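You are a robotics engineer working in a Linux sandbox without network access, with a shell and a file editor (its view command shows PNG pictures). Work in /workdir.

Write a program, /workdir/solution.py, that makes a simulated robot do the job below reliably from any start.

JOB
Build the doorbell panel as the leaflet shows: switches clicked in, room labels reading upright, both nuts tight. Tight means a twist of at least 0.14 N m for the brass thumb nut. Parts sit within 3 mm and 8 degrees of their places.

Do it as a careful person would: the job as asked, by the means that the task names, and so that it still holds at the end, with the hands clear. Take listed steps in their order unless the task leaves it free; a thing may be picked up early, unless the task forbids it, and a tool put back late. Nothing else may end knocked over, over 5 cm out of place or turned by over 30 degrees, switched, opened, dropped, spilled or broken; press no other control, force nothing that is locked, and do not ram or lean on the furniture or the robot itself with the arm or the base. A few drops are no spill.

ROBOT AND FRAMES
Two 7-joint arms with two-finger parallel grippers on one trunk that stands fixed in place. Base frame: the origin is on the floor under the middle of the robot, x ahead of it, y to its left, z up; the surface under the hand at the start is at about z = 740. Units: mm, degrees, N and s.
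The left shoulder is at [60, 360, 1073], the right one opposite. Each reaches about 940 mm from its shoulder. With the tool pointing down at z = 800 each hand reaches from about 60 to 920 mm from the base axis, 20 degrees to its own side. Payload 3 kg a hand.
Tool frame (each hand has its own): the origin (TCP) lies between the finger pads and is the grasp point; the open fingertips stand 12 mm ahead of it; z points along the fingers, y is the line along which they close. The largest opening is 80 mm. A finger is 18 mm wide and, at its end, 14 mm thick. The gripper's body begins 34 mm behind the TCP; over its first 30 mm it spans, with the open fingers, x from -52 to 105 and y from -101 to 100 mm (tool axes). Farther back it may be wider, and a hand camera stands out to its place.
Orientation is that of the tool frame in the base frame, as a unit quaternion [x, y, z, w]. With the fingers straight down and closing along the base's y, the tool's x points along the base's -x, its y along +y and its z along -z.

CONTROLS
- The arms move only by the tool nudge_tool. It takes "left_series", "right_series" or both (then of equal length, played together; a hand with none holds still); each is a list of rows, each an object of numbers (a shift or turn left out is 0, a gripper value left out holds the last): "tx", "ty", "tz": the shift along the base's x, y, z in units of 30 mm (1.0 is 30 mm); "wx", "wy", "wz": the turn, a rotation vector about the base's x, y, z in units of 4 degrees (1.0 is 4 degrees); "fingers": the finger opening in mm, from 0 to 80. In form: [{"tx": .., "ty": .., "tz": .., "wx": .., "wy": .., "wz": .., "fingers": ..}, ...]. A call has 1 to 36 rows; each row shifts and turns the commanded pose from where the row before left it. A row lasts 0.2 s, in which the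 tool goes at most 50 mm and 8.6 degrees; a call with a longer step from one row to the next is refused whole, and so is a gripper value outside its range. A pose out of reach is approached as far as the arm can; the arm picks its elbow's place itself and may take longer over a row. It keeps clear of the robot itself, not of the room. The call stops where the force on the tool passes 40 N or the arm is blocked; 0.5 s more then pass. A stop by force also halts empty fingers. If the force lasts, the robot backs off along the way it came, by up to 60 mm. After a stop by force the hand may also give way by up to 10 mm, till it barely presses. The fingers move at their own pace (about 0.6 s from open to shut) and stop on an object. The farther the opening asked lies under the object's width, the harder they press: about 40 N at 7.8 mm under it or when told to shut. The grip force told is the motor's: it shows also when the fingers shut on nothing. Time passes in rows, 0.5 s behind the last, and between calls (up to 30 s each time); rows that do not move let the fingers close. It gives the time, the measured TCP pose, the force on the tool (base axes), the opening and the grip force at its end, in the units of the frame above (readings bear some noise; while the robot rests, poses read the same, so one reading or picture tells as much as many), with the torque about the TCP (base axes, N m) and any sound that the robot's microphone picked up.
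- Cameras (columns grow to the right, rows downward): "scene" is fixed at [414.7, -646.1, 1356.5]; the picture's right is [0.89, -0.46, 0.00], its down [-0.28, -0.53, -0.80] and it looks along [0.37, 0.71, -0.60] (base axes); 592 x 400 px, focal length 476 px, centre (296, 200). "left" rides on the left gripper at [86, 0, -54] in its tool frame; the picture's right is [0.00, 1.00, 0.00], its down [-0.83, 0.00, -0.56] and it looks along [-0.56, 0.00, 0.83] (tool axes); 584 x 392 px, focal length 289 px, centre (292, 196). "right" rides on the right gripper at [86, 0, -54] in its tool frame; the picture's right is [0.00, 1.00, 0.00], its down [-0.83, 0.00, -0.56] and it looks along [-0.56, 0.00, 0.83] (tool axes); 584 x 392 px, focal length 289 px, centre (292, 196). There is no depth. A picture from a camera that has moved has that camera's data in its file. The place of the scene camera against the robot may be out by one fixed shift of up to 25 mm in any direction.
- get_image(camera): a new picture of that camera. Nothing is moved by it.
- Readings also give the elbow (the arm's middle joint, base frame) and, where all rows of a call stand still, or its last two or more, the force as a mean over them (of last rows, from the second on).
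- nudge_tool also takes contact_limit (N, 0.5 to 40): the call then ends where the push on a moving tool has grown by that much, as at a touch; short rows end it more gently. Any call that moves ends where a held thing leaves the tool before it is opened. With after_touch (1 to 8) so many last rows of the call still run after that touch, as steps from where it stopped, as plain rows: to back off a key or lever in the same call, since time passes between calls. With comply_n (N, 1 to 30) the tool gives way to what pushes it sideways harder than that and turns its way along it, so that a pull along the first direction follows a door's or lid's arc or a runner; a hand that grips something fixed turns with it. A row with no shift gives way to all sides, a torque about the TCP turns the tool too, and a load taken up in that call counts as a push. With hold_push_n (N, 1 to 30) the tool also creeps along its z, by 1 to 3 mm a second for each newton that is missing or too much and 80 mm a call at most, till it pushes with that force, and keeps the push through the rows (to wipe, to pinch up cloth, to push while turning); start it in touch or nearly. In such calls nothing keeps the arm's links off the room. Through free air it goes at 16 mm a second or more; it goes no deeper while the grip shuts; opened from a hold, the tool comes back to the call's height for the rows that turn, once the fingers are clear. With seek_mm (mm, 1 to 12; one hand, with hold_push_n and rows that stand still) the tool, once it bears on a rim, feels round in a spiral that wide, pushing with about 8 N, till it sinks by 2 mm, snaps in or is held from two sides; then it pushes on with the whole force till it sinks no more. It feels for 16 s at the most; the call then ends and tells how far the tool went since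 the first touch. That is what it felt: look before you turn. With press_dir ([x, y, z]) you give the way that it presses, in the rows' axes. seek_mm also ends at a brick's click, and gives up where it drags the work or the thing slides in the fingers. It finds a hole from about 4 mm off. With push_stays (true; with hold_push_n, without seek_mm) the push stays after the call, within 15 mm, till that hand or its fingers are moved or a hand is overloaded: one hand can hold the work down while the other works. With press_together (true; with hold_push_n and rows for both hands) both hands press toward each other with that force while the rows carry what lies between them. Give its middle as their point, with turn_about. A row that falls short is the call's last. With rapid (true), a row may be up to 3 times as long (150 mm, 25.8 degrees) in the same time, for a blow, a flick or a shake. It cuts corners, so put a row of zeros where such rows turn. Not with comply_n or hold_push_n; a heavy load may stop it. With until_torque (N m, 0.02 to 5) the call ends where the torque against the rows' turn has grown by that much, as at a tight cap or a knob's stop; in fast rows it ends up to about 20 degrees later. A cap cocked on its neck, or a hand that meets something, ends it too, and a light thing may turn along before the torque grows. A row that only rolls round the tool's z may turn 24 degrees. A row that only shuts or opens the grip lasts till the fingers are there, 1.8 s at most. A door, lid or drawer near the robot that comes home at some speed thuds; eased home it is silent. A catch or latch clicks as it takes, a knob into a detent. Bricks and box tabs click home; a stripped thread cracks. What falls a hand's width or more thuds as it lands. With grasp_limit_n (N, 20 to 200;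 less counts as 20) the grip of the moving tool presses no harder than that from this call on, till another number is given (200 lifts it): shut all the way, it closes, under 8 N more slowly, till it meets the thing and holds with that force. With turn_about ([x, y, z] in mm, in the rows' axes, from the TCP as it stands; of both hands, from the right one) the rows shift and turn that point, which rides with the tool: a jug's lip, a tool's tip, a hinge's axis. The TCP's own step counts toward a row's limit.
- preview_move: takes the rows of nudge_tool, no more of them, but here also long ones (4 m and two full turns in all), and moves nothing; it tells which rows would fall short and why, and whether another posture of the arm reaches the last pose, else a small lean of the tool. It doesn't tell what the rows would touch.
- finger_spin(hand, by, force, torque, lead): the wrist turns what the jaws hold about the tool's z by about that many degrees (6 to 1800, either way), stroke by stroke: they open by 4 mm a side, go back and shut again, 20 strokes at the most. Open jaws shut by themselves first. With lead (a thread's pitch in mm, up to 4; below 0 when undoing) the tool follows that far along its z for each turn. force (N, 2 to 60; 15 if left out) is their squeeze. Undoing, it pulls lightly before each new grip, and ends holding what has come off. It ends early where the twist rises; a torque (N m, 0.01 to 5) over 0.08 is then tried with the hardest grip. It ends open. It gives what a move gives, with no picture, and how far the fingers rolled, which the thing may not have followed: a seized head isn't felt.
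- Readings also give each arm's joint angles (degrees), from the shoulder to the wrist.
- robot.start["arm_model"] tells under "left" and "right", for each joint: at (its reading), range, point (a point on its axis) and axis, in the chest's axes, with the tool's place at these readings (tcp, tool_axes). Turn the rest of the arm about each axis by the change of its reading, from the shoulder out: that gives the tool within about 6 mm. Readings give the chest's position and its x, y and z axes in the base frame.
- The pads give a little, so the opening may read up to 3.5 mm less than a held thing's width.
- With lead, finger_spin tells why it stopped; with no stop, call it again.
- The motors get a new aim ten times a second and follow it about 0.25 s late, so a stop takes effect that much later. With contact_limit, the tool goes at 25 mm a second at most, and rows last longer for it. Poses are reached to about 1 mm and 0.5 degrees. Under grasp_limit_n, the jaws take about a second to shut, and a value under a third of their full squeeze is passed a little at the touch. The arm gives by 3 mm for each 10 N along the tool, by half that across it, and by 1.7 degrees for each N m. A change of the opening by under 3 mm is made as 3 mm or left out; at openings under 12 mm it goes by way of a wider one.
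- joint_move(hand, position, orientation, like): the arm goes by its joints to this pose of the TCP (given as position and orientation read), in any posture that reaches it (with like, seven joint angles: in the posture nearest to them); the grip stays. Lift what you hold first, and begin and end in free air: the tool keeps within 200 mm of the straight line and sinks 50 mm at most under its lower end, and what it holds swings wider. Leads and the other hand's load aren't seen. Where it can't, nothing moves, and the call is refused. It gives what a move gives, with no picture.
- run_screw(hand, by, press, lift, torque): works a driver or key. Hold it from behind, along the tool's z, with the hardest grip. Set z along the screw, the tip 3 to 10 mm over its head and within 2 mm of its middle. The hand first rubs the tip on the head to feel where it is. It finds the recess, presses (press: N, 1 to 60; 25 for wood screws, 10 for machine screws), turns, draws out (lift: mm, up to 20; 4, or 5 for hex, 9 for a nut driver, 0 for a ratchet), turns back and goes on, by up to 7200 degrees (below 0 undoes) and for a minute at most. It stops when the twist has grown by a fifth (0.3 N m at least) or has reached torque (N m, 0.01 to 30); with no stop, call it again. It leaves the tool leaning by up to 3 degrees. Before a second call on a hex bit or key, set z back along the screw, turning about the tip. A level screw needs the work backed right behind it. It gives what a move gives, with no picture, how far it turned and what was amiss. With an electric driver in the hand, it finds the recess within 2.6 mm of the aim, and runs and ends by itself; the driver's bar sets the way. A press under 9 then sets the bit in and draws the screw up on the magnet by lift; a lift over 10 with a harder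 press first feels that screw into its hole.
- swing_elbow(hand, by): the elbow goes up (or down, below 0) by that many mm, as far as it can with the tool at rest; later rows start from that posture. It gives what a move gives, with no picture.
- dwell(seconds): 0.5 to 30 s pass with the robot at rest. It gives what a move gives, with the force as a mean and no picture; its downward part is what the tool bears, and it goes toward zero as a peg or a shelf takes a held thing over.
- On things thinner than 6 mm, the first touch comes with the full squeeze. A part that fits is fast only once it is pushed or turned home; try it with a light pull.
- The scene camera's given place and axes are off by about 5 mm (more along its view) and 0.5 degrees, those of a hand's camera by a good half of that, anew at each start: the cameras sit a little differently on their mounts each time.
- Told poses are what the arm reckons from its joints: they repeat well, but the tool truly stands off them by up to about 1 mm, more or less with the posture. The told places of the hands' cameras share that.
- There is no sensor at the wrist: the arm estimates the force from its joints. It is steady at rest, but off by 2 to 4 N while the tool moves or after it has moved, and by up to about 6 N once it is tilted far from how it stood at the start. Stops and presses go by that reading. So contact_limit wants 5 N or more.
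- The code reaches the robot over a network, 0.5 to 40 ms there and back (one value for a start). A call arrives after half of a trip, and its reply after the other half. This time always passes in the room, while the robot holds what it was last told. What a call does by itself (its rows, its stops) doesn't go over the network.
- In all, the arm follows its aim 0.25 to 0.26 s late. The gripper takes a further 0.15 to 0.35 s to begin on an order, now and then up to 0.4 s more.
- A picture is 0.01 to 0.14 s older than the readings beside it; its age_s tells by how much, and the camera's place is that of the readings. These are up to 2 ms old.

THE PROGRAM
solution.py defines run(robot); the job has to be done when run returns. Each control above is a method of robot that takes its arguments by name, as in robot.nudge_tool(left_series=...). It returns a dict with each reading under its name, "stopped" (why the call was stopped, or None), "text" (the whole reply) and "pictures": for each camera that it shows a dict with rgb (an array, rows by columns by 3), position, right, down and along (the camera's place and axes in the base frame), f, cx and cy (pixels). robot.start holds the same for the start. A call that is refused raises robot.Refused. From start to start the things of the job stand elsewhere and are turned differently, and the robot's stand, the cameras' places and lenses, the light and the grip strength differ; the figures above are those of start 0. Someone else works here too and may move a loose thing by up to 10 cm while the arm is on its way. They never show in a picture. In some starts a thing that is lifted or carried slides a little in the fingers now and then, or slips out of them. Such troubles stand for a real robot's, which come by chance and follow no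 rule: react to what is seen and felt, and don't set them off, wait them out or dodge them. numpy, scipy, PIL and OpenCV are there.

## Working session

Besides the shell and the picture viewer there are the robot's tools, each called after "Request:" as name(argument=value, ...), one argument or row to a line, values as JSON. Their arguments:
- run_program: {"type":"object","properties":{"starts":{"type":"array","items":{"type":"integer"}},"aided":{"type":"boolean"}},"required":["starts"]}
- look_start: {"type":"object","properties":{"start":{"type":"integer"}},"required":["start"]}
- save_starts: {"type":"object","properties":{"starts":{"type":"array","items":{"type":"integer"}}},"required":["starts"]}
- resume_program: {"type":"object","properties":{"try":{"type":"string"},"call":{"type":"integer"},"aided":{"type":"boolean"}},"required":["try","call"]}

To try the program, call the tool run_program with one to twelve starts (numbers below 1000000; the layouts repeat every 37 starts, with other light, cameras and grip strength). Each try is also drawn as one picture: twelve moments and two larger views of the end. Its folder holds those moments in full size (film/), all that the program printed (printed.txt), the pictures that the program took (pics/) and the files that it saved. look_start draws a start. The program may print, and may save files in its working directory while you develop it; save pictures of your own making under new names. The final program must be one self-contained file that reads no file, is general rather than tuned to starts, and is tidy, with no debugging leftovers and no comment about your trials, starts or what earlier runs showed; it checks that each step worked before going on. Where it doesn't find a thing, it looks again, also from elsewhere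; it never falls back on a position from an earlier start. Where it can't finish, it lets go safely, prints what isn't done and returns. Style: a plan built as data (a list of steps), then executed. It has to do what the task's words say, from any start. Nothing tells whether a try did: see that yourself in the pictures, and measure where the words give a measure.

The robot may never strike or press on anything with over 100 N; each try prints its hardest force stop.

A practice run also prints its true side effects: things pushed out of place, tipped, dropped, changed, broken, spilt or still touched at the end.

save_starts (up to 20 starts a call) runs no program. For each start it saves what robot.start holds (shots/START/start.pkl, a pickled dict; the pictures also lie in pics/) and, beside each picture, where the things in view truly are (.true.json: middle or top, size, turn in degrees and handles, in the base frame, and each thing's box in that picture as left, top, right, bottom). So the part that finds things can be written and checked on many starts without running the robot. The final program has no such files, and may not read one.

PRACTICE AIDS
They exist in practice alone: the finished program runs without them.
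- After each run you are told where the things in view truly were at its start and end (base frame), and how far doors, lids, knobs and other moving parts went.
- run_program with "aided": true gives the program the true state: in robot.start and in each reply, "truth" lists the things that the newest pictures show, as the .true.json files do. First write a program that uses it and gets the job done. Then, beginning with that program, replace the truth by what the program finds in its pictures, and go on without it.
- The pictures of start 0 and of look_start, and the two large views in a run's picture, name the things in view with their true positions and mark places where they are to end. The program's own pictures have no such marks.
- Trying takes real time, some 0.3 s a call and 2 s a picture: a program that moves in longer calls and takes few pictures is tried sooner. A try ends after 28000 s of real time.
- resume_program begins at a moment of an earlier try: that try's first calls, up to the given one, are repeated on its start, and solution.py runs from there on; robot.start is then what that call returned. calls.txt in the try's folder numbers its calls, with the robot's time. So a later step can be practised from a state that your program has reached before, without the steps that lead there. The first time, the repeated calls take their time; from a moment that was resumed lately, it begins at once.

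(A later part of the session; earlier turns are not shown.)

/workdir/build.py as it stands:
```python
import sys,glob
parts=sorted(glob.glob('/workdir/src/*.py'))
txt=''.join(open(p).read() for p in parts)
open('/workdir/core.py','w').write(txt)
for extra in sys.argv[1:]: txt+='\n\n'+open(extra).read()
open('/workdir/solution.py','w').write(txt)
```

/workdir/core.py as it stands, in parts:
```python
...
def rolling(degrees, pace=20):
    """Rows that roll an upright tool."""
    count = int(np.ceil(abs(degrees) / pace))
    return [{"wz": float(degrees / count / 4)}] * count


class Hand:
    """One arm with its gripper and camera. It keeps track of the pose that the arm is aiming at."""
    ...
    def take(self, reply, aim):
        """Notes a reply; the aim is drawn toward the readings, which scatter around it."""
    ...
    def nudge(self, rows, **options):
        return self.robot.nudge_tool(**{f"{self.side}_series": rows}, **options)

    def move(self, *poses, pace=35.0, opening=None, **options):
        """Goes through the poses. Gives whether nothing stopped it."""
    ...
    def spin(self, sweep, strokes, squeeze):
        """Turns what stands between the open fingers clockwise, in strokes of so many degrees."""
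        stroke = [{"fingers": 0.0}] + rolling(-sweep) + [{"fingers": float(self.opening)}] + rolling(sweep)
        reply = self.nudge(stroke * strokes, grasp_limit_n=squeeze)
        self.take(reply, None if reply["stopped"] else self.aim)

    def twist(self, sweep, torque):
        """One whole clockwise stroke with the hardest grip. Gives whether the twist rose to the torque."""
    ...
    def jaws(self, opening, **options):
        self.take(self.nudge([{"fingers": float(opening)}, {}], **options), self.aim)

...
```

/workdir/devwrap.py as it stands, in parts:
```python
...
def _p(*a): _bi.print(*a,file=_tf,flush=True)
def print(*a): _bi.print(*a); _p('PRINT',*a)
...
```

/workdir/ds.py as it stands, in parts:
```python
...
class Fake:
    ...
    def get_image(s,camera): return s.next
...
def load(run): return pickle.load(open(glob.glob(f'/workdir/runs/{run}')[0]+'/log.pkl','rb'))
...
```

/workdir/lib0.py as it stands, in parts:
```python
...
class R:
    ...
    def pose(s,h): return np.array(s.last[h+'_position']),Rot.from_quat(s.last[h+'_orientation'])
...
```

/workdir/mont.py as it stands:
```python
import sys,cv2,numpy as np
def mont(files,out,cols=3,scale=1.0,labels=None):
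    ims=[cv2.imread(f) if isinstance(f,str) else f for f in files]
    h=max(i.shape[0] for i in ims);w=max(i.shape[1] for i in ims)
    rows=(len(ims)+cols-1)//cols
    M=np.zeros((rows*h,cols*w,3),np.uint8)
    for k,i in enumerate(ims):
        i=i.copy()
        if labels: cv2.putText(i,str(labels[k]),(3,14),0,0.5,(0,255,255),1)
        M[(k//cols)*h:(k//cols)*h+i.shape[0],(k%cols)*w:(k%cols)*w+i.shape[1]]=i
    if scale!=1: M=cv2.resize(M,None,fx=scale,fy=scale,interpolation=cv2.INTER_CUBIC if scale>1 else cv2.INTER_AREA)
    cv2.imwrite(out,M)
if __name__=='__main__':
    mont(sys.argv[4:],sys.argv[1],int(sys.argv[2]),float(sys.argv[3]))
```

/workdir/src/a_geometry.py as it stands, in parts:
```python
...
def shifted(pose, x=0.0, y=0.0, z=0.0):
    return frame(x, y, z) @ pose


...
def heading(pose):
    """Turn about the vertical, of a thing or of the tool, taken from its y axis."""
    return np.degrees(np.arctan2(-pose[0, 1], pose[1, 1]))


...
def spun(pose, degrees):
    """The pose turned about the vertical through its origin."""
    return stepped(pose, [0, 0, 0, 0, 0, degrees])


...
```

```bash
cd /workdir; python3 sm.py '054_*' | cut -c1-700; python3 ov.py '054_*'
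```

```text
== runs/054_start1001    #340 t696.9 nudge r
 | swi i p12 p20!  | swi i p12 p20!  | swi i p12 p20!  | red i p7 rub7  | yel i p7  | blu i p7  | but i  | but i  | but relay i  | cov i  | nut in0.68(-0.0,-0.2)  | tig STOP#254 1 STOP#259 1 STOP#264 1  | nut i  | tig STOP#311 1 STOP#316 1 STOP#321 1 <<PRINT The doorbell panel is built.>>
== runs/054_start2002    #350 t696.2 nudge r
 | swi i rub6 p12 p20 p30!  | swi i p12 p20!  | swi i rub6 p12 p20!  | red i p7  | yel i  | blu i  | but i  | but i  | but i p7  | cov in0.65(-0.1,0.5) p7 rub7  | nut relay i p7 rub7  | tig STOP#253 1 STOP#258 1 STOP#263 1  | nut relay i  | tig STOP#322 1 STOP#327 1 STOP#332 1 <<PRINT The doorbell panel is built.>>
== runs/054_start3003    #325 t638.0 nudge r
 | swi i p12 p20!  | swi i p12 p20!  | swi i rub6 p12!  | red i p7  | yel i  | blu i  | but i p7  | but i p7  | but in0.92(0.1,4.8) in0.89(0.1,4.7)  | cov i  | nut in0.59(0.2,-0.8)  | tig STOP#239 1 STOP#244 1 STOP#249 1  | nut in0.69(0.3,-1.0)  | tig STOP#296 1 STOP#301 1 STOP#306 1 <<PRINT The doorbell panel is built.>>
== runs/054_start398    #346 t717.0 nudge l
 | swi i p12 p20 p30!  | swi i p12 p20 p30!  | swi relay i p12 p20!  | red i i p7  | yel i  | blu i  | but i p7  | but i  | but i  | cov in0.67(-0.2,-0.1)  | nut i  | tig STOP#261 1 STOP#266 1 STOP#271 1  | nut i  | tig STOP#318 1 STOP#323 1 STOP#328 1 <<PRINT The doorbell panel is built.>>
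== runs/054_start400    #324 t635.7 nudge r
 | swi i p12 p20!  | swi i p12 p20 p30!  | swi i p12 p20 p30!  | red i p7  | yel i p7 rub7  | blu i  | but i  | but i  | but i p7  | cov i  | nut i  | tig STOP#238 1 STOP#243 1 STOP#248 1  | nut i  | tig STOP#295 1 STOP#300 1 STOP#305 1 <<PRINT The doorbell panel is built.>>
== runs/054_start4004    #329 t638.7 nudge r
 | swi i p12 p20!  | swi i p12 p20!  | swi i p12!  | red i  | yel i  | blu i  | but i  | but i  | but i  | cov i  | nut relay in0.56(0.2,-0.7)  | tig STOP#242 1 STOP#247 1 STOP#252 1 s0.71  | nut in0.69(0.0,-0.2)  | tig STOP#300 1 STOP#305 1 STOP#310 1 <<PRINT The doorbell panel is built.>>
== runs/054_start402    #325 t621.4 nudge r
 | swi i p12 p20 p30!  | swi i p12 p20!  | swi i p12 p20 p30!  | red i  | yel i  | blu i  | but i  | but i  | but i  | cov in0.88(0.1,2.5) in0.95(0.1,2.6)  | nut i i  | tig STOP#242 1 STOP#247 1 STOP#252 1  | nut i  | tig STOP#297 1 STOP#302 1 STOP#307 1 <<PRINT The doorbell panel is built.>>
== runs/054_start404    #384 t723.2 nudge l
 | swi i p12 p20!  | swi i p12 p20!  | swi in0.94(0.1,2.9) in0.99(0.2,2.8) p12!  | red i  | yel i p7 rub7  | blu i  | but i  | but i  | but i  | cov i p7 rub7  | nut i p7  | tig STOP#238 1 STOP#243 1 STOP#248 1  | nut SLIP <<PRINT set nut 2 on its stud: the nut slipped out of the fingers>>  | nut relay relay relay in0.69(0.2,-0.9)  | tig STOP#356 1 STOP#361 1 STOP#366 1 <<PRINT The doorbell panel is built.>>
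== runs/054_start50005    #342 t665.6 nudge r
 | swi i p12 p20 p30!  | swi i p12 p20!  | swi i p12 p20!  | red in0.74(0.2,4.1) in0.67(0.4,3.1)  | yel i p7  | blu in0.63(-0.1,0.6)  | but i p7  | but i  | but i p7  | cov i  | nut SLIP <<PRINT set nut 1 on its stud: the nut slipped out of the fingers>>  | nut i  | tig STOP#255 1 STOP#260 1 STOP#265 1  | nut in0.66(0.1,-0.5) p7  | tig STOP#313 1 STOP#318 1 STOP#323 1 <<PRINT The doorbell panel is built.>>
== runs/054_start600006    #320 t621.9 nudge r
 | swi i rub6!  | swi i p12 p20 p30!  | swi i p12!  | red i  | yel i p7  | blu i  | but i  | but i  | but i  | cov i  | nut i  | tig STOP#234 1 STOP#239 1 STOP#244 1  | nut i  | tig STOP#291 1 STOP#296 1 STOP#301 1 <<PRINT The doorbell panel is built.>>
== runs/054_start777    #359 t683.2 nudge r
 | swi i p12 p20 p30!  | swi i p12 p20 p30!  | swi i p12 p20 p30!  | red i p7  | yel i p7  | blu i  | but i  | but i  | but i p7  | cov i  | nut relay i  | tig STOP#257 1 STOP#262 1 STOP#267 1  | nut relay in0.68(0.2,-1.4) in0.78(0.2,-1.4)  | tig STOP#330 1 STOP#335 1 STOP#340 1 <<PRINT The doorbell panel is built.>>
== runs/054_start889    #328 t638.8 nudge r
 | swi i p12 p20!  | swi i p12 p20 p30!  | swi i rub6 p12 p20!  | red i p7 rub7  | yel i p7  | blu i p7 rub7  | but i  | but i  | but i  | cov i  | nut in0.69(-0.0,0.1)  | tig STOP#241 1 STOP#246 1 STOP#251 1  | nut i p7  | tig STOP#299 1 STOP#304 1 STOP#309 1 <<PRINT The doorbell panel is built.>>
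runs/054_start1001 grip [30.5, 30.8] 
    ? z51.0->45.0 over 12 twists [1.0, 1.0, 1.0]
    ? z51.0->45.0 over 12 twists [1.0, 1.0, 1.0]
runs/054_start2002 grip [30.3, 30.7] 
    ? z51.0->45.0 over 12 twists [1.0, 1.0, 1.0]
    ? z51.0->45.0 over 14 twists [1.0, 1.0, 1.0]
runs/054_start3003 grip [30.6, 30.6] 
    ? z51.0->45.0 over 12 twists [1.0, 1.0, 1.0]
    ? z51.0->45.0 over 12 twists [1.0, 1.0, 1.0]
runs/054_start398 grip [38.5, 38.3] 
    ? z51.0->45.0 over 14 twists [1.0, 1.0, 1.0]
    ? z51.0->45.0 over 14 twists [1.0, 1.0, 1.0]
runs/054_start400 grip [39.0, 38.7] 
    ? z52.0->46.0 over 17 twists [1.0, 1.0, 1.0]
    ? z51.0->45.0 over 20 twists [1.0, 1.0, 1.0]
runs/054_start4004 grip [35.5, 35.6] 
    ? z51.0->45.0 over 16 twists [1.0, 1.0, 1.0]
    ? z51.0->45.0 over 18 twists [1.0, 1.0, 1.0]
runs/054_start402 grip [44.6, 44.5] 
    ? z51.0->45.0 over 17 twists [1.0, 1.0, 1.0]
    ? z51.0->45.0 over 17 twists [1.0, 1.0, 1.0]
runs/054_start404 grip [31.4, 31.5] 
    ? z51.0->45.0 over 10 twists [1.0, 1.0, 1.0]
    ? z51.0->45.0 over 11 twists [1.0, 1.0, 1.0]
runs/054_start50005 grip [50.7, 51.0] 
    ? z51.0->45.0 over 20 twists [1.0, 1.0, 1.0]
    ? z51.0->45.0 over 21 twists [1.0, 1.0, 1.0]
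runs/054_start600006 grip [34.6, 34.9] 
    ? z51.0->45.0 over 14 twists [1.0, 1.0, 1.0]
    ? z51.0->45.0 over 15 twists [1.0, 1.0, 1.0]
runs/054_start777 grip [35.7, 35.5] 
    ? z51.0->45.0 over 14 twists [1.0, 1.0, 1.0]
    ? z51.0->45.0 over 16 twists [1.0, 1.0, 1.0]
runs/054_start889 grip [37.5, 37.8] 
    ? z52.0->46.0 over 16 twists [1.0, 1.0, 1.0]
    ? z51.0->45.0 over 16 twists [1.0, 1.0, 1.0]
```

```bash
cd /workdir && python3 - <<'E'
from ds import *
for r in ('054_start404','054_start2002','054_start3003','054_start50005'):
    log=load(r); out=[]
    for i,(n,kw,o) in enumerate(log):
        if 'until_torque' in kw:
            s='left' if 'left_series' in kw else 'right'
            out.append([log[j][2][s+'_wrist_torque'][2] for j in (i-1,i,i+1,i+2)])
    print(r,out)
    print([l[2]['stopped'] for l in log if 'until_torque' in l[1]][:1])
E
```

```text
054_start404 [[0.2, 0.0, 0.08, 0.04], [0.17, -0.02, 0.12, 0.15], [0.25, 0.13, 0.15, 0.2], [0.02, -0.06, 0.52, 0.35], [0.2, 0.07, 0.4, 0.18], [0.07, -0.01, 0.48, 0.22]]
['stopped in row 2 (left hand): the torque grew by the amount asked; the commanded pose is now the measured one']
054_start2002 [[0.06, -0.09, 0.25, 0.11], [0.04, -0.02, 0.29, 0.08], [0.15, -0.13, 0.2, 0.0], [-0.01, -0.11, 0.09, -0.07], [0.03, -0.07, 0.25, 0.02], [0.05, -0.09, 0.25, 0.05]]
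['stopped in row 3 (left hand): the torque grew by the amount asked; the commanded pose is now the measured one']
054_start3003 [[-0.07, -0.15, -0.1, -0.1], [0.01, -0.05, 0.1, 0.15], [0.01, -0.1, 0.07, 0.03], [0.1, -0.11, -0.01, -0.08], [0.0, -0.14, 0.07, -0.01], [0.01, -0.14, -0.03, 0.12]]
['stopped in row 2 (left hand): the torque grew by the amount asked; the commanded pose is now the measured one']
054_start50005 [[0.1, -0.14, 0.22, 0.18], [-0.11, -0.18, 0.03, -0.11], [0.03, -0.06, 0.25, 0.09], [0.15, -0.11, 0.11, 0.06], [0.16, -0.08, 0.21, 0.03], [-0.01, -0.27, 0.14, -0.02]]
['stopped in row 2 (left hand): the torque grew by the amount asked; the commanded pose is now the measured one']
```

View /workdir/runs/054_start404/film.png

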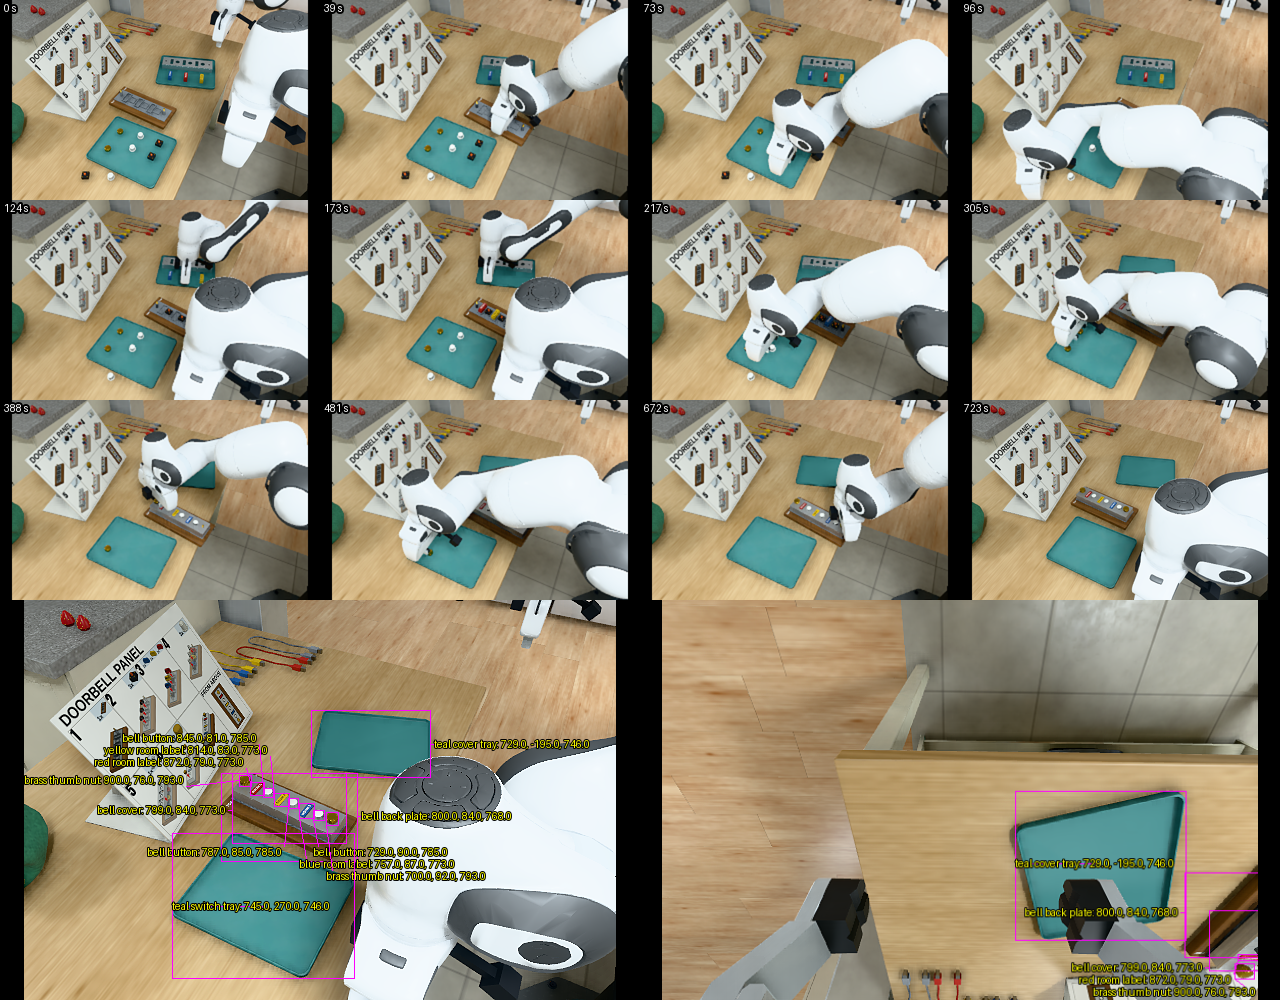

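```bash
cd /workdir && grep -l "torque\|twist" exp*.py t*.py; for f in $(grep -l "torque" exp*.py); do echo "## $f"; cat $f | cut -c1-220; done | head -120; grep -l "orque\|over" runs/0*/printed.txt | head -20
```

```text
exp10.py
exp3.py
exp6.py
## exp10.py
def _exp(robot):
    h=Hand(robot,'left'); at=h.pose[:2,3]
    def tq(n=3):
        v=[]
        for _ in range(n): h.take(h.nudge([{}]),h.aim); v.append(h.reading('wrist_torque')[2])
        return v
    def yaw():
        t=robot.get_image(camera='left').get('truth') or []
        return [(x['yaw'],x['foot_top_z'][0]) for x in t if 'nut' in x['name'] and np.hypot(*(x['centre'][:2]-at))<8]+[x['yaw'] for x in t if 'plate' in x['name']]
    def step(tag,d,look=True):
        h.take(h.nudge([{'wz':d/8}]*2+[{}]),spun(h.aim,d)); v=[h.reading('wrist_torque')[2]]+tq()
        _p('R',tag,round(heading(h.pose),1),v,round(np.mean(v),3),yaw() if look else '')
    _p('R start',heading(h.pose),yaw())
    for k in range(5): step('open+',3,False)
    for k in range(5): step('open-',-3,False)
    h.jaws(0,grasp_limit_n=200)
    for k in range(9): step('loosen',5)
    for k in range(26): step('tighten',-2)
    h.jaws(31); _p('R opened',tq(5),yaw())
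_run=_exp
## exp3.py
def tr(r): print('      ',[(t['name'][-5:],t['centre'],t['yaw']) for t in r['truth'] if 'nut' in t['name'] or 'plate' in t['name']],r['left_wrist_torque'] if 'left_wrist_torque' in r else '')
def run(robot):
    L=Hand(robot,'left')
    L.move(shifted(L.aim,z=-5))
    for tq in (0.2,0.25,0.3,0.4,0.5,0.7,1.0):
        r=robot.finger_spin(hand='left',by=180,force=15,torque=tq,lead=1.0); L.take(r,None); tr(robot.get_image(camera='left'))
        print(r['stopped'],r['left_wrist_torque'])
    L.move(shifted(L.aim,z=25)); L.look()
## exp6.py
def run(robot):
    L=Hand(robot,'left'); f=open('trace.txt','w')
    def P(*a): print(*a,file=f,flush=True)
    def st(tag): r=L.reply; P(tag,r['clock'],r['left_position'],round(heading(L.pose),1),'F',r['left_ft_force'],'T',r['left_wrist_torque'][2],r['left_gripper_width'],r['left_grip_force'],(r['stopped'] or '')[:90],[l for 
    def truth():
        t=robot.get_image(camera='left').get('truth') or []
        P('   ',[(x['name'][:16],x['centre'],x['yaw']) for x in t if ('nut' in x['name'] and x['centre'][0]<600) or 'plate' in x['name']])
    def tq(n=4):
        v=[]
        for _ in range(n): L.take(L.nudge([{}]),None); v.append(L.reply['left_wrist_torque'][2])
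        return v
    def diff(tag):
        st(tag); a=tq(); L.take(L.nudge([{'fingers':31}]),None); b=tq(); P('   held',a,'open',b,'diff',round(np.mean(a)-np.mean(b),3)); truth()
    L.jaws(31)
    top=tool_pose(548.0,26.8,802,38)
    L.move(top,pace=15)
    turn=[{'fingers':0}]+[{'wz':-19/4}]*4; back=[{'wz':19/4}]*4
    for k in range(9):
        L.take(L.nudge((turn+[{'fingers':31}]+back)*3,grasp_limit_n=20),None); st(f'three{k}')
        if k in(0,4,7,8): truth()
    for k in range(4):
        L.take(L.nudge(turn,grasp_limit_n=20),None); diff('light'); L.take(L.nudge(back),None)
    for g in(26,32,200):
        L.take(L.nudge([{'fingers':0},{}]+[{'wz':-3/4}]*5,grasp_limit_n=g),None); diff(f'grip{g}')
    L.take(L.nudge([{'fingers':0},{}]+[{'wz':-3/4}]*5,grasp_limit_n=g),None); diff(f'grip{g}')
    L.rise()
    P(robot.dwell(seconds=2)['text'])
runs/005_start0/printed.txt
runs/006_start0/printed.txt
runs/009_start0/printed.txt
runs/010_start0/printed.txt
runs/011_start0/printed.txt
runs/012_start0/printed.txt
runs/014_start7/printed.txt
runs/015_start7/printed.txt
runs/022_start2/printed.txt
runs/022_start5/printed.txt
runs/022_start9/printed.txt
runs/026_start26/printed.txt
runs/026_start35/printed.txt
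runs/029_start35/printed.txt
runs/030_start376/printed.txt
runs/031_start376/printed.txt
runs/032_start376/printed.txt
runs/033_start376/printed.txt
runs/034_start376/printed.txt
runs/040_start35/printed.txt
```

```bash
cd /workdir && for f in $(grep -l "^R tighten" runs/*/trace.txt); do echo $f; grep "^R " $f | cut -c1-130 | sed -n '11,60p'; done
```

```text
runs/027_start20/trace.txt
R open- -1.7 [-0.15, -0.15, -0.15, -0.15] -0.15 
R loosen 3.6 [-0.24, -0.12, -0.12, -0.12] -0.15 [(52.0, 785.0), -106.0]
R loosen 8.4 [-0.41, -0.31, -0.37, -0.36] -0.362 [(52.0, 785.0), -106.0]
R loosen 13.1 [-0.5, -0.34, -0.25, -0.24] -0.332 [(54.0, 785.0), -106.0]
R loosen 18.1 [-0.49, -0.33, -0.29, -0.3] -0.353 [(59.0, 785.0), -106.0]
R loosen 23.1 [-0.36, -0.29, -0.34, -0.37] -0.34 [(64.0, 785.0), -106.0]
R loosen 28.1 [-0.3, -0.28, -0.27, -0.26] -0.278 [(70.0, 785.0), -106.0]
R loosen 33.1 [-0.17, -0.18, -0.19, -0.18] -0.18 [(75.0, 785.0), -106.0]
R loosen 38.1 [-0.1, -0.04, -0.09, -0.09] -0.08 [(80.0, 785.0), -106.0]
R loosen 43.4 [-0.1, -0.12, -0.14, -0.15] -0.128 [(86.0, 785.0), -106.0]
R tighten 41.2 [-0.19, -0.14, -0.18, -0.15] -0.165 [(84.0, 785.0), -106.0]
R tighten 39.2 [-0.12, -0.09, -0.15, -0.09] -0.112 [(83.0, 785.0), -106.0]
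R tighten 37.6 [-0.05, -0.05, -0.05, -0.05] -0.05 [(81.0, 785.0), -106.0]
R tighten 35.5 [-0.1, -0.09, -0.07, -0.12] -0.095 [(79.0, 785.0), -106.0]
R tighten 33.1 [-0.07, -0.12, -0.11, -0.09] -0.098 [(77.0, 785.0), -106.0]
R tighten 31.4 [-0.03, -0.09, -0.16, -0.18] -0.115 [(76.0, 785.0), -106.0]
R tighten 29.3 [-0.01, 0.01, -0.07, -0.17] -0.06 [(74.0, 785.0), -106.0]
R tighten 27.5 [-0.04, 0.04, -0.05, -0.06] -0.028 [(72.0, 785.0), -106.0]
R tighten 25.4 [-0.02, 0.02, -0.15, -0.03] -0.045 [(71.0, 785.0), -106.0]
R tighten 23.4 [0.05, -0.13, -0.01, -0.13] -0.055 [(69.0, 785.0), -106.0]
R tighten 21.6 [0.05, -0.15, -0.01, -0.11] -0.055 [(67.0, 785.0), -106.0]
R tighten 19.3 [0.01, -0.08, -0.06, -0.14] -0.068 [(65.0, 785.0), -106.0]
R tighten 17.5 [0.07, 0.07, -0.06, 0.0] 0.02 [(64.0, 785.0), -106.0]
R tighten 15.4 [0.11, -0.05, -0.05, -0.1] -0.023 [(62.0, 785.0), -106.0]
R tighten 13.4 [0.11, 0.04, -0.03, -0.02] 0.025 [(61.0, 785.0), -106.0]
R tighten 11.4 [0.18, 0.01, -0.03, 0.06] 0.055 [(59.0, 785.0), -106.0]
R tighten 9.4 [0.14, 0.02, 0.01, -0.05] 0.03 [(58.0, 785.0), -106.0]
R tighten 7.5 [0.23, 0.14, 0.1, 0.01] 0.12 [(56.0, 785.0), -106.0]
R tighten 5.6 [0.15, 0.06, -0.01, -0.02] 0.045 [(55.0, 785.0), -106.0]
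R tighten 3.7 [0.09, 0.0, 0.03, 0.02] 0.035 [(55.0, 785.0), -106.0]
R tighten 1.5 [0.15, 0.09, 0.0, -0.06] 0.045 [(54.0, 785.0), -106.0]
R tighten -0.6 [0.19, 0.01, 0.0, -0.07] 0.032 [(54.0, 785.0), -106.0]
R tighten -2.3 [0.13, -0.05, -0.02, -0.05] 0.002 [(53.0, 785.0), -106.0]
R tighten -4.5 [0.07, -0.06, -0.13, -0.16] -0.07 [(53.0, 785.0), -106.0]
R tighten -6.7 [0.01, 0.01, -0.03, -0.05] -0.015 [(53.0, 785.0), -106.0]
R tighten -8.5 [0.05, -0.02, -0.03, -0.14] -0.035 [(53.0, 785.0), -106.0]
R opened [-0.16, -0.16, -0.16, -0.17, -0.17] [(53.0, 785.0), -106.0]
```

```bash
cd /workdir && python3 ov.py '026_start20'; python3 ov.py '02[69]_*' | tr -d '\n' | sed 's/runs/\n/g; s/twists \[[^]]*\]//g; s/  */ /g' | sort -t'[' -k2 -n | cut -c1-140; grep "^R " runs/027_start20/trace.txt | head -11 | cut -c1-100; grep -m3 "g[0-9][0-9]\." runs/027_start20/trace.txt | cut -c1-150
```

```text
runs/026_start20 grip [46.7, 46.5] 
    left z51.0->45.0 over 20 twists [1.0, 1.0, 1.0]
    left z51.0->45.0 over 19 twists [1.0, 1.0, 1.0]

/026_start9 grip [26.9, 26.8] left z51.0->45.0 over 9 left z51.0->45.0 over 10 
/029_start386 grip [27.6, 27.5] left z51.0->45.0 over 10 left z51.0->45.0 over 13 
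/026_start5 grip [33.3, 33.6] left z51.0->45.0 over 11 right z51.0->45.0 over 12 
/026_start29 grip [35.5, 35.8] left z51.0->45.0 over 13 left z51.0->45.0 over 14 
/026_start3 grip [36.4, 36.7] right z52.0->46.0 over 14 left z51.0->45.0 over 16 
/026_start26 grip [38.4, 38.6] right z52.0->46.0 over 18 left z51.0->45.0 over 17 
/026_start8 grip [38.7, 38.5] right z51.0->46.0 over 17 left z51.0->45.0 over 19 
/029_start376 grip [38.7, 38.7] left z51.0->45.0 over 19 left z51.0->45.0 over 20 
/029_start380 grip [40.4, 40.9] right z51.0->45.0 over 15 left z51.0->45.0 over 15 
/026_start15 grip [40.5, 40.7] left z51.0->45.0 over 22 right z52.0->46.0 over 20 
/026_start1 grip [41.6, 41.6] left z51.0->45.0 over 15 left z51.0->45.0 over 16 
/029_start382 grip [41.7, 41.6] left z51.0->45.0 over 19 left z51.0->45.0 over 18 
/029_start389 grip [42.5, 42.7] left z51.0->45.0 over 16 left z51.0->45.0 over 15 
/029_start388 grip [42.7, 42.8] right z51.0->45.0 over 19 right z51.0->45.0 over 21 
/029_start393 grip [42.7, 42.9] left z51.0->45.0 over 15 left z52.0->46.0 over 15 
/029_start381 grip [43.4, 43.6] left z52.0->46.0 over 20 left z51.0->45.0 over 21 
/029_start384 grip [43.6, 43.7] left z52.0->46.0 over 22 left z51.0->45.0 over 22 
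/026_start2 grip [43.7, 43.6] left z51.0->45.0 over 21 left z51.0->45.0 over 22 
/029_start391 grip [44.9, 44.5] left z51.0->45.0 over 19 left z51.0->45.0 over 21 
/026_start27 grip [46.3, 46.8] right z52.0->46.0 over 20 left z51.0->45.0 over 19 
/026_start20 grip [46.7, 46.5] left z51.0->45.0 over 20 left z51.0->45.0 over 19 
/029_start35 grip [47.4, 47.4] 
/026_start35 grip [47.7, 28.7] 
/029_start395 grip [48.7, 48.7] left z52.0->46.0 over 18 left z51.0->45.0 over 20 
R start -1.604177025611275 [(52.0, 785.0), -106.0]
R open+ 1.3 [-0.13, -0.13, -0.13, -0.13] -0.13 
R open+ 4.2 [-0.11, -0.1, -0.11, -0.11] -0.108 
R open+ 7.5 [-0.12, -0.12, -0.12, -0.11] -0.118 
R open+ 10.1 [-0.09, -0.09, -0.09, -0.1] -0.092 
R open+ 13.3 [-0.06, -0.07, -0.07, -0.06] -0.065 
R open- 10.4 [-0.1, -0.1, -0.1, -0.11] -0.103 
R open- 7.3 [-0.1, -0.11, -0.1, -0.11] -0.105 
R open- 4.2 [-0.09, -0.09, -0.09, -0.09] -0.09 
R open- 1.6 [-0.1, -0.09, -0.09, -0.1] -0.095 
R open- -1.7 [-0.15, -0.15, -0.15, -0.15] -0.15 
   #42 t476.1 nudge l [749.3, 26.0, 801.7] F[0.5, -1.8, 0.2] w20.8 g45.9 {'grasp_limit_n': 200} 
   #43 t477.2 nudge l [749.2, 26.0, 801.7] F[0.4, -1.1, -0.6] w20.6 g45.9  
   #44 t477.9 nudge l [749.2, 26.0, 801.7] F[-0.2, -1.0, 0.4] w20.6 g46.3  
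```

```bash
cd /workdir && grep -l "finger_spin" runs/*/calls.txt; for r in runs/00[5-9]_start0; do echo $r; grep -i "twist\|N m\|nut" $r/printed.txt | cut -c1-330 | head -24; done | head -90
```

```text
runs/010_start0/calls.txt
runs/011_start0/calls.txt
runs/012_start0/calls.txt
runs/017_start7/calls.txt
runs/018_start7/calls.txt
runs/019_start7/calls.txt
runs/005_start0
[{'name': 'bell back plate', 'centre': [721.0, -75.0, 768.0], 'size': [110.0, 256.0, 55.0], 'yaw': -92.0, 'tilt': 0, 'foot_top_z': [740.0, 795.0]}, {'name': 'bell button', 'centre': [649.0, 283.0, 749.0], 'size': [23.0, 23.0, 19.0], 'yaw': -17.0, 'tilt': 0, 'foot_top_z': [740.0, 759.0]}, {'name': 'red room label', 'centre': [731
dict_keys(['stopped', 'text', 'taken', 'truth', 'pictures']) taken [{'name': 'bell back plate', 'centre': [721.0, -75.0, 768.0], 'size': [110.0, 256.0, 55.0], 'yaw': -92.0, 'tilt': 0, 'foot_top_z': [740.0, 795.0]}, {'name': 'bell button', 'centre': [649.0, 283.0, 749.0], 'size': [23.0, 23.0, 19.0], 'yaw': -17.0, 'tilt': 0, 'foot
runs/006_start0
runs/007_start0
runs/008_start0
runs/009_start0
```

```bash
cd /workdir && for r in runs/011_start0 runs/012_start0; do echo $r; cut -c1-420 $r/printed.txt | tail -n 22; done; for r in 017 018 019 020 021; do ls runs/${r}_*; done | head -40
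```

```text
runs/011_start0
   #1 t161.2 finge l [566.9, -68.9, 804.7] F[1.1, 1.6, -0.1] w34.0 g0.0 j4 97 {'hand': 'left', 'by': 1800, 'force': 15, 'torque': 0.25, 'lead': 1.0} fingers rolled: 1160.0 | strokes: 7
       [('plate', [667.0, -74.0, 768.0], -93.0), ('b nut', [567.0, -69.0, 796.0], 21.0)] 
None [-0.13, 0.11, -0.15]
   #3 t221.6 finge l [565.8, -65.8, 804.4] F[-0.6, -0.6, -0.4] w33.8 g0.1 j4 98 {'hand': 'left', 'by': 1800, 'force': 15, 'torque': 0.25, 'lead': 1.0} fingers rolled: 900.0 | strokes: 6
       [('plate', [666.0, -73.0, 768.0], -94.0), ('b nut', [566.0, -66.0, 793.0], -159.0)] 
None [-0.06, -0.11, -0.05]
   #5 t277.0 finge l [566.0, -65.8, 805.7] F[-0.1, 0.7, -0.9] w33.1 g0.1 j4 101 {'hand': 'left', 'by': 1800, 'force': 15, 'torque': 0.25, 'lead': 1.0} fingers rolled: 318.0 | strokes: 7 | stopped: the twist at the wrist rose to the torque asked for
       [('plate', [665.0, -73.0, 768.0], -94.0), ('b nut', [565.0, -66.0, 793.0], 69.0)] 
the twist at the wrist rose to the torque asked for [-0.17, 0.09, 0.11]
   #7 t277.7 nudge l [565.7, -65.3, 830.2] F[-0.5, 1.4, -0.3] w33.1 g0.0 j4 101  
runs/012_start0
   #2 t290.6 finge l [565.8, -66.1, 800.9] F[0.4, 1.7, 0.1] w34.0 g0.0 j4 100 {'hand': 'left', 'by': 180, 'force': 15, 'torque': 0.2, 'lead': 1.0} fingers rolled: 21.0 | strokes: 2 | stopped: the twist at the wrist rose to the torque asked for
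       [('plate', [665.0, -73.0, 768.0], -94.0), ('b nut', [566.0, -66.0, 793.0], 69.0)] 
the twist at the wrist rose to the torque asked for [-0.26, 0.28, 0.08]
   #4 t300.9 finge l [563.5, -64.4, 801.8] F[1.0, -1.1, -1.3] w33.1 g0.0 j4 100 {'hand': 'left', 'by': 180, 'force': 15, 'torque': 0.25, 'lead': 1.0} fingers rolled: 180.0 | strokes: 2
       [('plate', [665.0, -72.0, 768.0], -94.0), ('b nut', [565.0, -65.0, 793.0], 68.0)] 
None [0.03, 0.2, -0.01]
   #6 t328.9 finge l [564.7, -65.1, 801.4] F[0.0, 0.9, 1.6] w33.1 g0.0 j4 98 {'hand': 'left', 'by': 180, 'force': 15, 'torque': 0.3, 'lead': 1.0} fingers rolled: 180.0 | strokes: 4
       [('plate', [665.0, -72.0, 768.0], -95.0), ('b nut', [565.0, -64.0, 793.0], 67.0)] 
None [-0.06, 0.23, 0.05]
   #8 t352.7 finge l [565.4, -65.0, 802.1] F[1.0, 1.8, -1.5] w33.1 g0.0 j4 98 {'hand': 'left', 'by': 180, 'force': 15, 'torque': 0.4, 'lead': 1.0} fingers rolled: 180.0 | strokes: 3
       [('plate', [665.0, -72.0, 768.0], -95.0), ('b nut', [565.0, -64.0, 793.0], 67.0)] 
None [-0.12, 0.32, -0.03]
   #10 t376.6 finge l [565.0, -64.4, 802.9] F[0.4, 0.4, -0.1] w33.1 g0.1 j4 98 {'hand': 'left', 'by': 180, 'force': 15, 'torque': 0.5, 'lead': 1.0} fingers rolled: 180.0 | strokes: 3
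       [('plate', [665.0, -72.0, 768.0], -95.0), ('b nut', [565.0, -65.0, 793.0], 66.0)] 
None [0.05, 0.25, -0.11]
   #12 t399.2 finge l [563.9, -64.8, 803.4] F[-1.0, 0.6, -1.6] w32.9 g0.0 j4 98 {'hand': 'left', 'by': 180, 'force': 15, 'torque': 0.7, 'lead': 1.0} fingers rolled: 180.0 | strokes: 3
       [('plate', [665.0, -73.0, 768.0], -94.0), ('b nut', [565.0, -65.0, 793.0], 66.0)] 
None [0.02, 0.06, 0.0]
   #14 t422.2 finge l [563.9, -64.0, 803.7] F[-1.8, 0.4, 0.4] w32.9 g0.1 j4 99 {'hand': 'left', 'by': 180, 'force': 15, 'torque': 1.0, 'lead': 1.0} fingers rolled: 180.0 | strokes: 3
       [('plate', [662.0, -71.0, 768.0], -95.0), ('b nut', [563.0, -62.0, 793.0], 63.0)] 
None [-0.29, -0.07, 0.05]
   #16 t422.9 nudge l [564.1, -63.8, 829.2] F[0.2, -0.2, -1.4] w32.9 g0.1 j4 100  
calls.txt
film
film.png
pics
printed.txt
solution.py
trace.txt
calls.txt
film
film.png
pics
printed.txt
solution.py
trace.txt
calls.txt
film
film.png
pics
printed.txt
solution.py
trace.txt
runs/020_start0:
calls.txt
film
film.png
log.pkl
pics
printed.txt
solution.py
trace.txt

runs/020_start22:
calls.txt
film
film.png
log.pkl
pics
printed.txt
solution.py
trace.txtls: cannot access 'runs/021_*': No such file or directory
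```

```bash
cd /workdir && awk '/> tighten/{c++} c==1' runs/026_start9/trace.txt | grep -v "^     plate" | cut -c1-210 | sed -n '1,12p;26,52p'
```

```text
> tighten 100.30
> hand_for (748.65 -23.77 802.00 -5.85 0.00)
< hand_for  left
   #213 t332.0 nudge l [748.8, -23.3, 821.6] F[-0.6, 0.7, -2.0] w43.2 g0.1  
   #214 look
> free_sweep left (749.13 -23.62 802.00 -5.81 0.00) 31.20
< free_sweep  [70, -70]
> lower left (749.13 -23.62 802.00 -5.81 0.00)
   #215 t333.9 nudge l [749.5, -23.7, 801.9] F[-1.1, 1.1, 0.7] w43.2 g0.0 {'contact_limit': 8} 
   #216 t335.2 nudge l [749.4, -23.7, 801.7] F[-1.2, 1.1, 0.8] w31.3 g0.0  
   #217 t338.0 nudge l [749.3, -23.5, 801.7] F[0.4, 2.0, -1.2] w31.3 g0.1  
   #218 t347.3 nudge l [749.5, -23.7, 802.4] F[-1.1, 2.5, -1.0] w31.7 g0.1 {'grasp_limit_n': 20} 
   #232 t420.2 nudge l [749.5, -23.6, 802.2] F[-1.1, 1.1, -0.8] w32.8 g0.0 {'grasp_limit_n': 20} 
   #233 t421.1 nudge l [749.3, -23.5, 802.1] F[-1.4, 0.9, -0.7] w32.8 g0.0  
   #234 t422.4 nudge l [749.4, -23.5, 802.0] F[-0.2, 1.0, -0.7] w20.9 g26.0 {'grasp_limit_n': 200} 
   #235 t423.3 nudge l [749.3, -23.6, 802.0] F[1.0, -0.4, -1.5] T-0.17 w20.9 g26.2 {'until_torque': 0.15000000000000002} stopped in row 2 (left hand): the torque grew by the amount asked
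   #236 t426.1 nudge l [749.2, -23.7, 802.0] F[0.6, 0.8, -0.2] w20.9 g25.9  
   #237 t427.2 nudge l [749.2, -23.7, 802.0] F[0.3, 0.9, -0.4] w32.8 g0.0  
     twist 1
   #238 t429.7 nudge l [749.0, -23.9, 802.4] F[-0.1, 2.1, -1.1] w32.8 g0.1  
   #239 t430.9 nudge l [749.0, -23.8, 802.3] F[0.3, 2.2, -1.0] w20.9 g26.3 {'grasp_limit_n': 200} 
   #240 t431.9 nudge l [749.0, -23.8, 802.3] F[-0.9, 1.1, 0.3] T-0.21 w20.9 g26.0 {'until_torque': 0.15000000000000002} stopped in row 3 (left hand): the torque grew by the amount asked
   #241 t434.6 nudge l [748.7, -23.6, 802.3] F[0.0, 1.6, -0.7] w20.9 g25.7  
   #242 t435.9 nudge l [748.7, -23.7, 802.3] F[-0.4, 1.8, -0.6] w33.1 g0.1  
     twist 1
   #243 t438.3 nudge l [749.2, -23.1, 802.4] F[-1.1, 0.3, -0.3] w33.1 g0.1  
   #244 t439.6 nudge l [748.8, -24.0, 802.3] F[-0.2, 1.4, -0.1] w20.9 g25.7 {'grasp_limit_n': 200} 
   #245 t440.7 nudge l [748.7, -24.0, 802.3] F[-0.2, 0.7, -0.7] T-0.08 w20.9 g26.1 {'until_torque': 0.15000000000000002} stopped in row 3 (left hand): the torque grew by the amount asked
   #246 t443.4 nudge l [748.3, -23.5, 802.2] F[1.3, 0.9, -0.3] w20.9 g25.8  
   #247 t444.8 nudge l [748.3, -23.5, 802.2] F[1.3, 0.8, -0.2] w33.1 g0.1  
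     twist 1
   #248 t445.9 nudge l [749.3, -23.8, 802.3] F[0.5, 1.3, -0.4] w37.1 g0.1  
   #249 t447.0 nudge l [749.4, -23.7, 850.4] F[0.3, 2.1, 0.0] w37.1 g0.1  
   #250 look
     sits q0.70 sh0.77 (749.30 -23.50 785.16 -6.26 0.00) rel(100.66 -0.13 44.85 0.00 0.00)
> mount nut -100.30 51.00 function
> hand_for (549.56 -1.45 811.30 -0.00 0.00)
< hand_for  left
     choose nut(825.48 222.91 743.90 0.00 0.00) left(825.48 222.91 758.90 -0.00 0.00) o44 c0.0
```

```bash
cd /workdir && cat > exp15.py <<'E'
def _exp(robot):
    h=Hand(robot,'left'); at=h.pose[:2,3]; base=h.aim.copy()
    def yaw():
        t=robot.get_image(camera='left').get('truth') or []
        return [x['yaw'] for x in t if 'nut' in x['name'] and np.hypot(*(x['centre'][:2]-at))<8]+[x['yaw'] for x in t if 'plate' in x['name']]
    _p('R start',heading(h.pose),yaw())
    for grip in (0,1):
        for tq in ((0.04,0.07,0.1,0.13,0.16) if not grip else (0.14,0.18,0.22,0.26,0.3,0.35)):
            res=[]
            for k in range(6):
                h.move(spun(base,20),opening=31)
                if grip: h.jaws(0,grasp_limit_n=200)
                h.take(h.nudge(rolling(-32,4),until_torque=tq),None)
                s=h.reply['stopped'] or ''; res.append(s.split()[3] if 'torque' in s else '-')
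                if grip: h.jaws(31)
            _p('R',grip,tq,res)
        _p('R',yaw())
_run=_exp
E
python3 build.py devwrap.py exp15.py
```

```text
(no output)
```

Request:
resume_program(
  try="026_start9",
  call=247,
  aided=true,
)

```text
start 9: the program ran to its end; ended at 758 s after 207 calls; force stops 0; side effects: none; picture: runs/055_start9/film.png
truly, at the start (base frame, mm): bell back plate middle [738.0, -24.0, 768.0], turned -96.0 degrees; bell button middle [841.0, 262.0, 753.0], turned 100.0 degrees; red room label middle [748.0, -235.0, 756.0], turned -64.0 degrees; bell button middle [752.0, 183.0, 753.0], turned 91.0 degrees; yellow room label middle [686.0, -266.0, 756.0], turned -64.0 degrees; bell button middle [752.0, 125.0, 753.0], turned 91.0 degrees; blue room label middle [811.0, -204.0, 756.0], turned -64.0 degrees; bell cover middle [786.0, -312.0, 756.0], turned -64.0 degrees; bell switch middle [756.0, 346.0, 750.0], turned -29.0 degrees; bell switch middle [677.0, 182.0, 754.0], turned -89.0 degrees; bell switch middle [677.0, 124.0, 754.0], turned -89.0 degrees; brass thumb nut middle [826.0, 223.0, 752.0], turned 91.0 degrees; brass thumb nut middle [827.0, 143.0, 752.0], turned 91.0 degrees; teal cover tray middle [770.0, -279.0, 746.0], turned -64.0 degrees; teal switch tray middle [752.0, 183.0, 746.0], turned -89.0 degrees
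truly, at the end (base frame, mm): bell back plate middle [651.0, -11.0, 768.0], turned -97.0 degrees; bell button middle [581.0, -3.0, 785.0], turned -176.0 degrees; red room label middle [723.0, -20.0, 773.0], turned -97.0 degrees; bell button middle [639.0, -10.0, 785.0], turned 84.0 degrees; yellow room label middle [665.0, -13.0, 773.0], turned -97.0 degrees; bell button middle [696.0, -17.0, 785.0], turned 84.0 degrees; blue room label middle [608.0, -7.0, 773.0], turned -97.0 degrees; bell cover middle [651.0, -11.0, 773.0], turned -97.0 degrees; brass thumb nut middle [826.0, 223.0, 752.0], turned 91.0 degrees; brass thumb nut middle [750.0, -23.0, 793.0], turned 68.0 degrees; teal switch tray middle [752.0, 183.0, 746.0], turned -89.0 degrees; teal cover tray middle [770.0, -279.0, 746.0], turned -64.0 degrees; doorbell leaflet middle [1057.0, 24.0, 873.0], turned -91.0 degrees
```

```bash
cd /workdir && grep "^R" $(ls -d runs/* | tail -1)/trace.txt
```

```text
R start 4.242078443656151 [75.0, -96.0]
R 0 0.04 ['-', '4', '-', '-', '5', '8']
R 0 0.07 ['-', '-', '7', '3', '-', '-']
R 0 0.1 ['-', '5', '-', '3', '-', '8']
R 0 0.13 ['-', '-', '-', '-', '-', '-']
R 0 0.16 ['-', '6', '-', '-', '-', '-']
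R [75.0, -96.0]
R 1 0.14 ['2', '2', '2', '2', '2', '2']
R 1 0.18 ['2', '2', '3', '2', '2', '2']
R 1 0.22 ['2', '8', '-', '2', '2', '2']
R 1 0.26 ['8', '8', '8', '8', '2', '2']
R 1 0.3 ['-', '-', '-', '2', '8', '-']
R 1 0.35 ['-', '-', '3', '-', '-', '-']
R [68.0, -97.0]
```

```bash
cd /workdir && cat > exp15.py <<'E'
def _exp(robot):
    n=int(open('/tmp/ctr').read()); open('/tmp/ctr','w').write(str(n+1))
    h=Hand(robot,'left'); at=h.pose[:2,3]; base=h.aim.copy()
    def yaw():
        t=robot.get_image(camera='left').get('truth') or []
        a=[x['yaw'] for x in t if 'nut' in x['name'] and np.hypot(*(x['centre'][:2]-at))<8]+[x['yaw'] for x in t if 'plate' in x['name']]
        return a,h.reply['clock']
    _p('R start',n,heading(h.pose),yaw())
    for k in range(4):
        if n==0:
            h.move(spun(base,20),opening=31); h.spin(20,6,200)
        if n==1:
            h.move(spun(base,60),opening=31); h.spin(120,2,200)
        if n==2:
            h.move(spun(base,20),opening=31); h.jaws(0,grasp_limit_n=200); h.move(spun(base,-20),pace=2.4); h.jaws(31)
        if n==3:
            h.move(shifted(spun(base,20),z=-2),opening=31); h.twist(60,.15)
        _p('R',yaw())
_run=_exp
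E
echo 0 > /tmp/ctr; python3 build.py devwrap.py exp15.py
```

```text
(no output)
```

Request:
resume_program(
  try="026_start9",
  call=247,
  aided=true,
)

```text
start 9: the program ran to its end; ended at 492 s after 13 calls; force stops 0; side effects: none; picture: runs/056_start9/film.png
truly, at the start (base frame, mm): bell back plate middle [738.0, -24.0, 768.0], turned -96.0 degrees; bell button middle [841.0, 262.0, 753.0], turned 100.0 degrees; red room label middle [748.0, -235.0, 756.0], turned -64.0 degrees; bell button middle [752.0, 183.0, 753.0], turned 91.0 degrees; yellow room label middle [686.0, -266.0, 756.0], turned -64.0 degrees; bell button middle [752.0, 125.0, 753.0], turned 91.0 degrees; blue room label middle [811.0, -204.0, 756.0], turned -64.0 degrees; bell cover middle [786.0, -312.0, 756.0], turned -64.0 degrees; bell switch middle [756.0, 346.0, 750.0], turned -29.0 degrees; bell switch middle [677.0, 182.0, 754.0], turned -89.0 degrees; bell switch middle [677.0, 124.0, 754.0], turned -89.0 degrees; brass thumb nut middle [826.0, 223.0, 752.0], turned 91.0 degrees; brass thumb nut middle [827.0, 143.0, 752.0], turned 91.0 degrees; teal cover tray middle [770.0, -279.0, 746.0], turned -64.0 degrees; teal switch tray middle [752.0, 183.0, 746.0], turned -89.0 degrees
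truly, at the end (base frame, mm): bell back plate middle [651.0, -12.0, 768.0], turned -96.0 degrees; bell button middle [581.0, -4.0, 785.0], turned -176.0 degrees; red room label middle [723.0, -19.0, 773.0], turned -96.0 degrees; bell button middle [639.0, -10.0, 785.0], turned 84.0 degrees; yellow room label middle [665.0, -13.0, 773.0], turned -96.0 degrees; bell button middle [696.0, -17.0, 785.0], turned 84.0 degrees; blue room label middle [608.0, -7.0, 773.0], turned -96.0 degrees; bell cover middle [651.0, -11.0, 773.0], turned -96.0 degrees; brass thumb nut middle [826.0, 223.0, 752.0], turned 91.0 degrees; brass thumb nut middle [750.0, -22.0, 793.0], turned 74.0 degrees; teal switch tray middle [752.0, 183.0, 746.0], turned -89.0 degrees; teal cover tray middle [770.0, -279.0, 746.0], turned -64.0 degrees; doorbell leaflet middle [1057.0, 24.0, 873.0], turned -91.0 degrees
```

Request:
resume_program(
  try="026_start9",
  call=247,
  aided=true,
)

```text
start 9: the program ran to its end; ended at 482 s after 13 calls; force stops 0; side effects: none; picture: runs/057_start9/film.png
truly, at the start (base frame, mm): bell back plate middle [738.0, -24.0, 768.0], turned -96.0 degrees; bell button middle [841.0, 262.0, 753.0], turned 100.0 degrees; red room label middle [748.0, -235.0, 756.0], turned -64.0 degrees; bell button middle [752.0, 183.0, 753.0], turned 91.0 degrees; yellow room label middle [686.0, -266.0, 756.0], turned -64.0 degrees; bell button middle [752.0, 125.0, 753.0], turned 91.0 degrees; blue room label middle [811.0, -204.0, 756.0], turned -64.0 degrees; bell cover middle [786.0, -312.0, 756.0], turned -64.0 degrees; bell switch middle [756.0, 346.0, 750.0], turned -29.0 degrees; bell switch middle [677.0, 182.0, 754.0], turned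 -89.0 degrees; bell switch middle [677.0, 124.0, 754.0], turned -89.0 degrees; brass thumb nut middle [826.0, 223.0, 752.0], turned 91.0 degrees; brass thumb nut middle [827.0, 143.0, 752.0], turned 91.0 degrees; teal cover tray middle [770.0, -279.0, 746.0], turned -64.0 degrees; teal switch tray middle [752.0, 183.0, 746.0], turned -89.0 degrees
truly, at the end (base frame, mm): bell back plate middle [650.0, -12.0, 768.0], turned -97.0 degrees; bell button middle [580.0, -4.0, 785.0], turned -176.0 degrees; red room label middle [722.0, -20.0, 773.0], turned -96.0 degrees; bell button middle [638.0, -10.0, 785.0], turned 84.0 degrees; yellow room label middle [664.0, -13.0, 773.0], turned -97.0 degrees; bell button middle [695.0, -17.0, 785.0], turned 84.0 degrees; blue room label middle [607.0, -7.0, 773.0], turned -97.0 degrees; bell cover middle [650.0, -11.0, 773.0], turned -97.0 degrees; brass thumb nut middle [826.0, 223.0, 752.0], turned 91.0 degrees; brass thumb nut middle [749.0, -23.0, 793.0], turned 73.0 degrees; teal switch tray middle [752.0, 183.0, 746.0], turned -89.0 degrees; teal cover tray middle [770.0, -279.0, 746.0], turned -64.0 degrees; doorbell leaflet middle [1057.0, 24.0, 873.0], turned -91.0 degrees
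```

Request:
resume_program(
  try="026_start9",
  call=247,
  aided=true,
)

```text
start 9: the program ran to its end; ended at 493 s after 21 calls; force stops 0; side effects: none; picture: runs/058_start9/film.png
truly, at the start (base frame, mm): bell back plate middle [738.0, -24.0, 768.0], turned -96.0 degrees; bell button middle [841.0, 262.0, 753.0], turned 100.0 degrees; red room label middle [748.0, -235.0, 756.0], turned -64.0 degrees; bell button middle [752.0, 183.0, 753.0], turned 91.0 degrees; yellow room label middle [686.0, -266.0, 756.0], turned -64.0 degrees; bell button middle [752.0, 125.0, 753.0], turned 91.0 degrees; blue room label middle [811.0, -204.0, 756.0], turned -64.0 degrees; bell cover middle [786.0, -312.0, 756.0], turned -64.0 degrees; bell switch middle [756.0, 346.0, 750.0], turned -29.0 degrees; bell switch middle [677.0, 182.0, 754.0], turned -89.0 degrees; bell switch middle [677.0, 124.0, 754.0], turned -89.0 degrees; brass thumb nut middle [826.0, 223.0, 752.0], turned 91.0 degrees; brass thumb nut middle [827.0, 143.0, 752.0], turned 91.0 degrees; teal cover tray middle [770.0, -279.0, 746.0], turned -64.0 degrees; teal switch tray middle [752.0, 183.0, 746.0], turned -89.0 degrees
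truly, at the end (base frame, mm): bell back plate middle [650.0, -12.0, 768.0], turned -96.0 degrees; bell button middle [580.0, -4.0, 785.0], turned -176.0 degrees; red room label middle [722.0, -19.0, 773.0], turned -96.0 degrees; bell button middle [638.0, -10.0, 785.0], turned 84.0 degrees; yellow room label middle [665.0, -13.0, 773.0], turned -96.0 degrees; bell button middle [695.0, -16.0, 785.0], turned 85.0 degrees; blue room label middle [607.0, -7.0, 773.0], turned -96.0 degrees; bell cover middle [650.0, -11.0, 773.0], turned -96.0 degrees; brass thumb nut middle [826.0, 223.0, 752.0], turned 91.0 degrees; brass thumb nut middle [749.0, -22.0, 793.0], turned 71.0 degrees; teal switch tray middle [752.0, 183.0, 746.0], turned -89.0 degrees; teal cover tray middle [770.0, -279.0, 746.0], turned -64.0 degrees; doorbell leaflet middle [1057.0, 24.0, 873.0], turned -91.0 degrees
```

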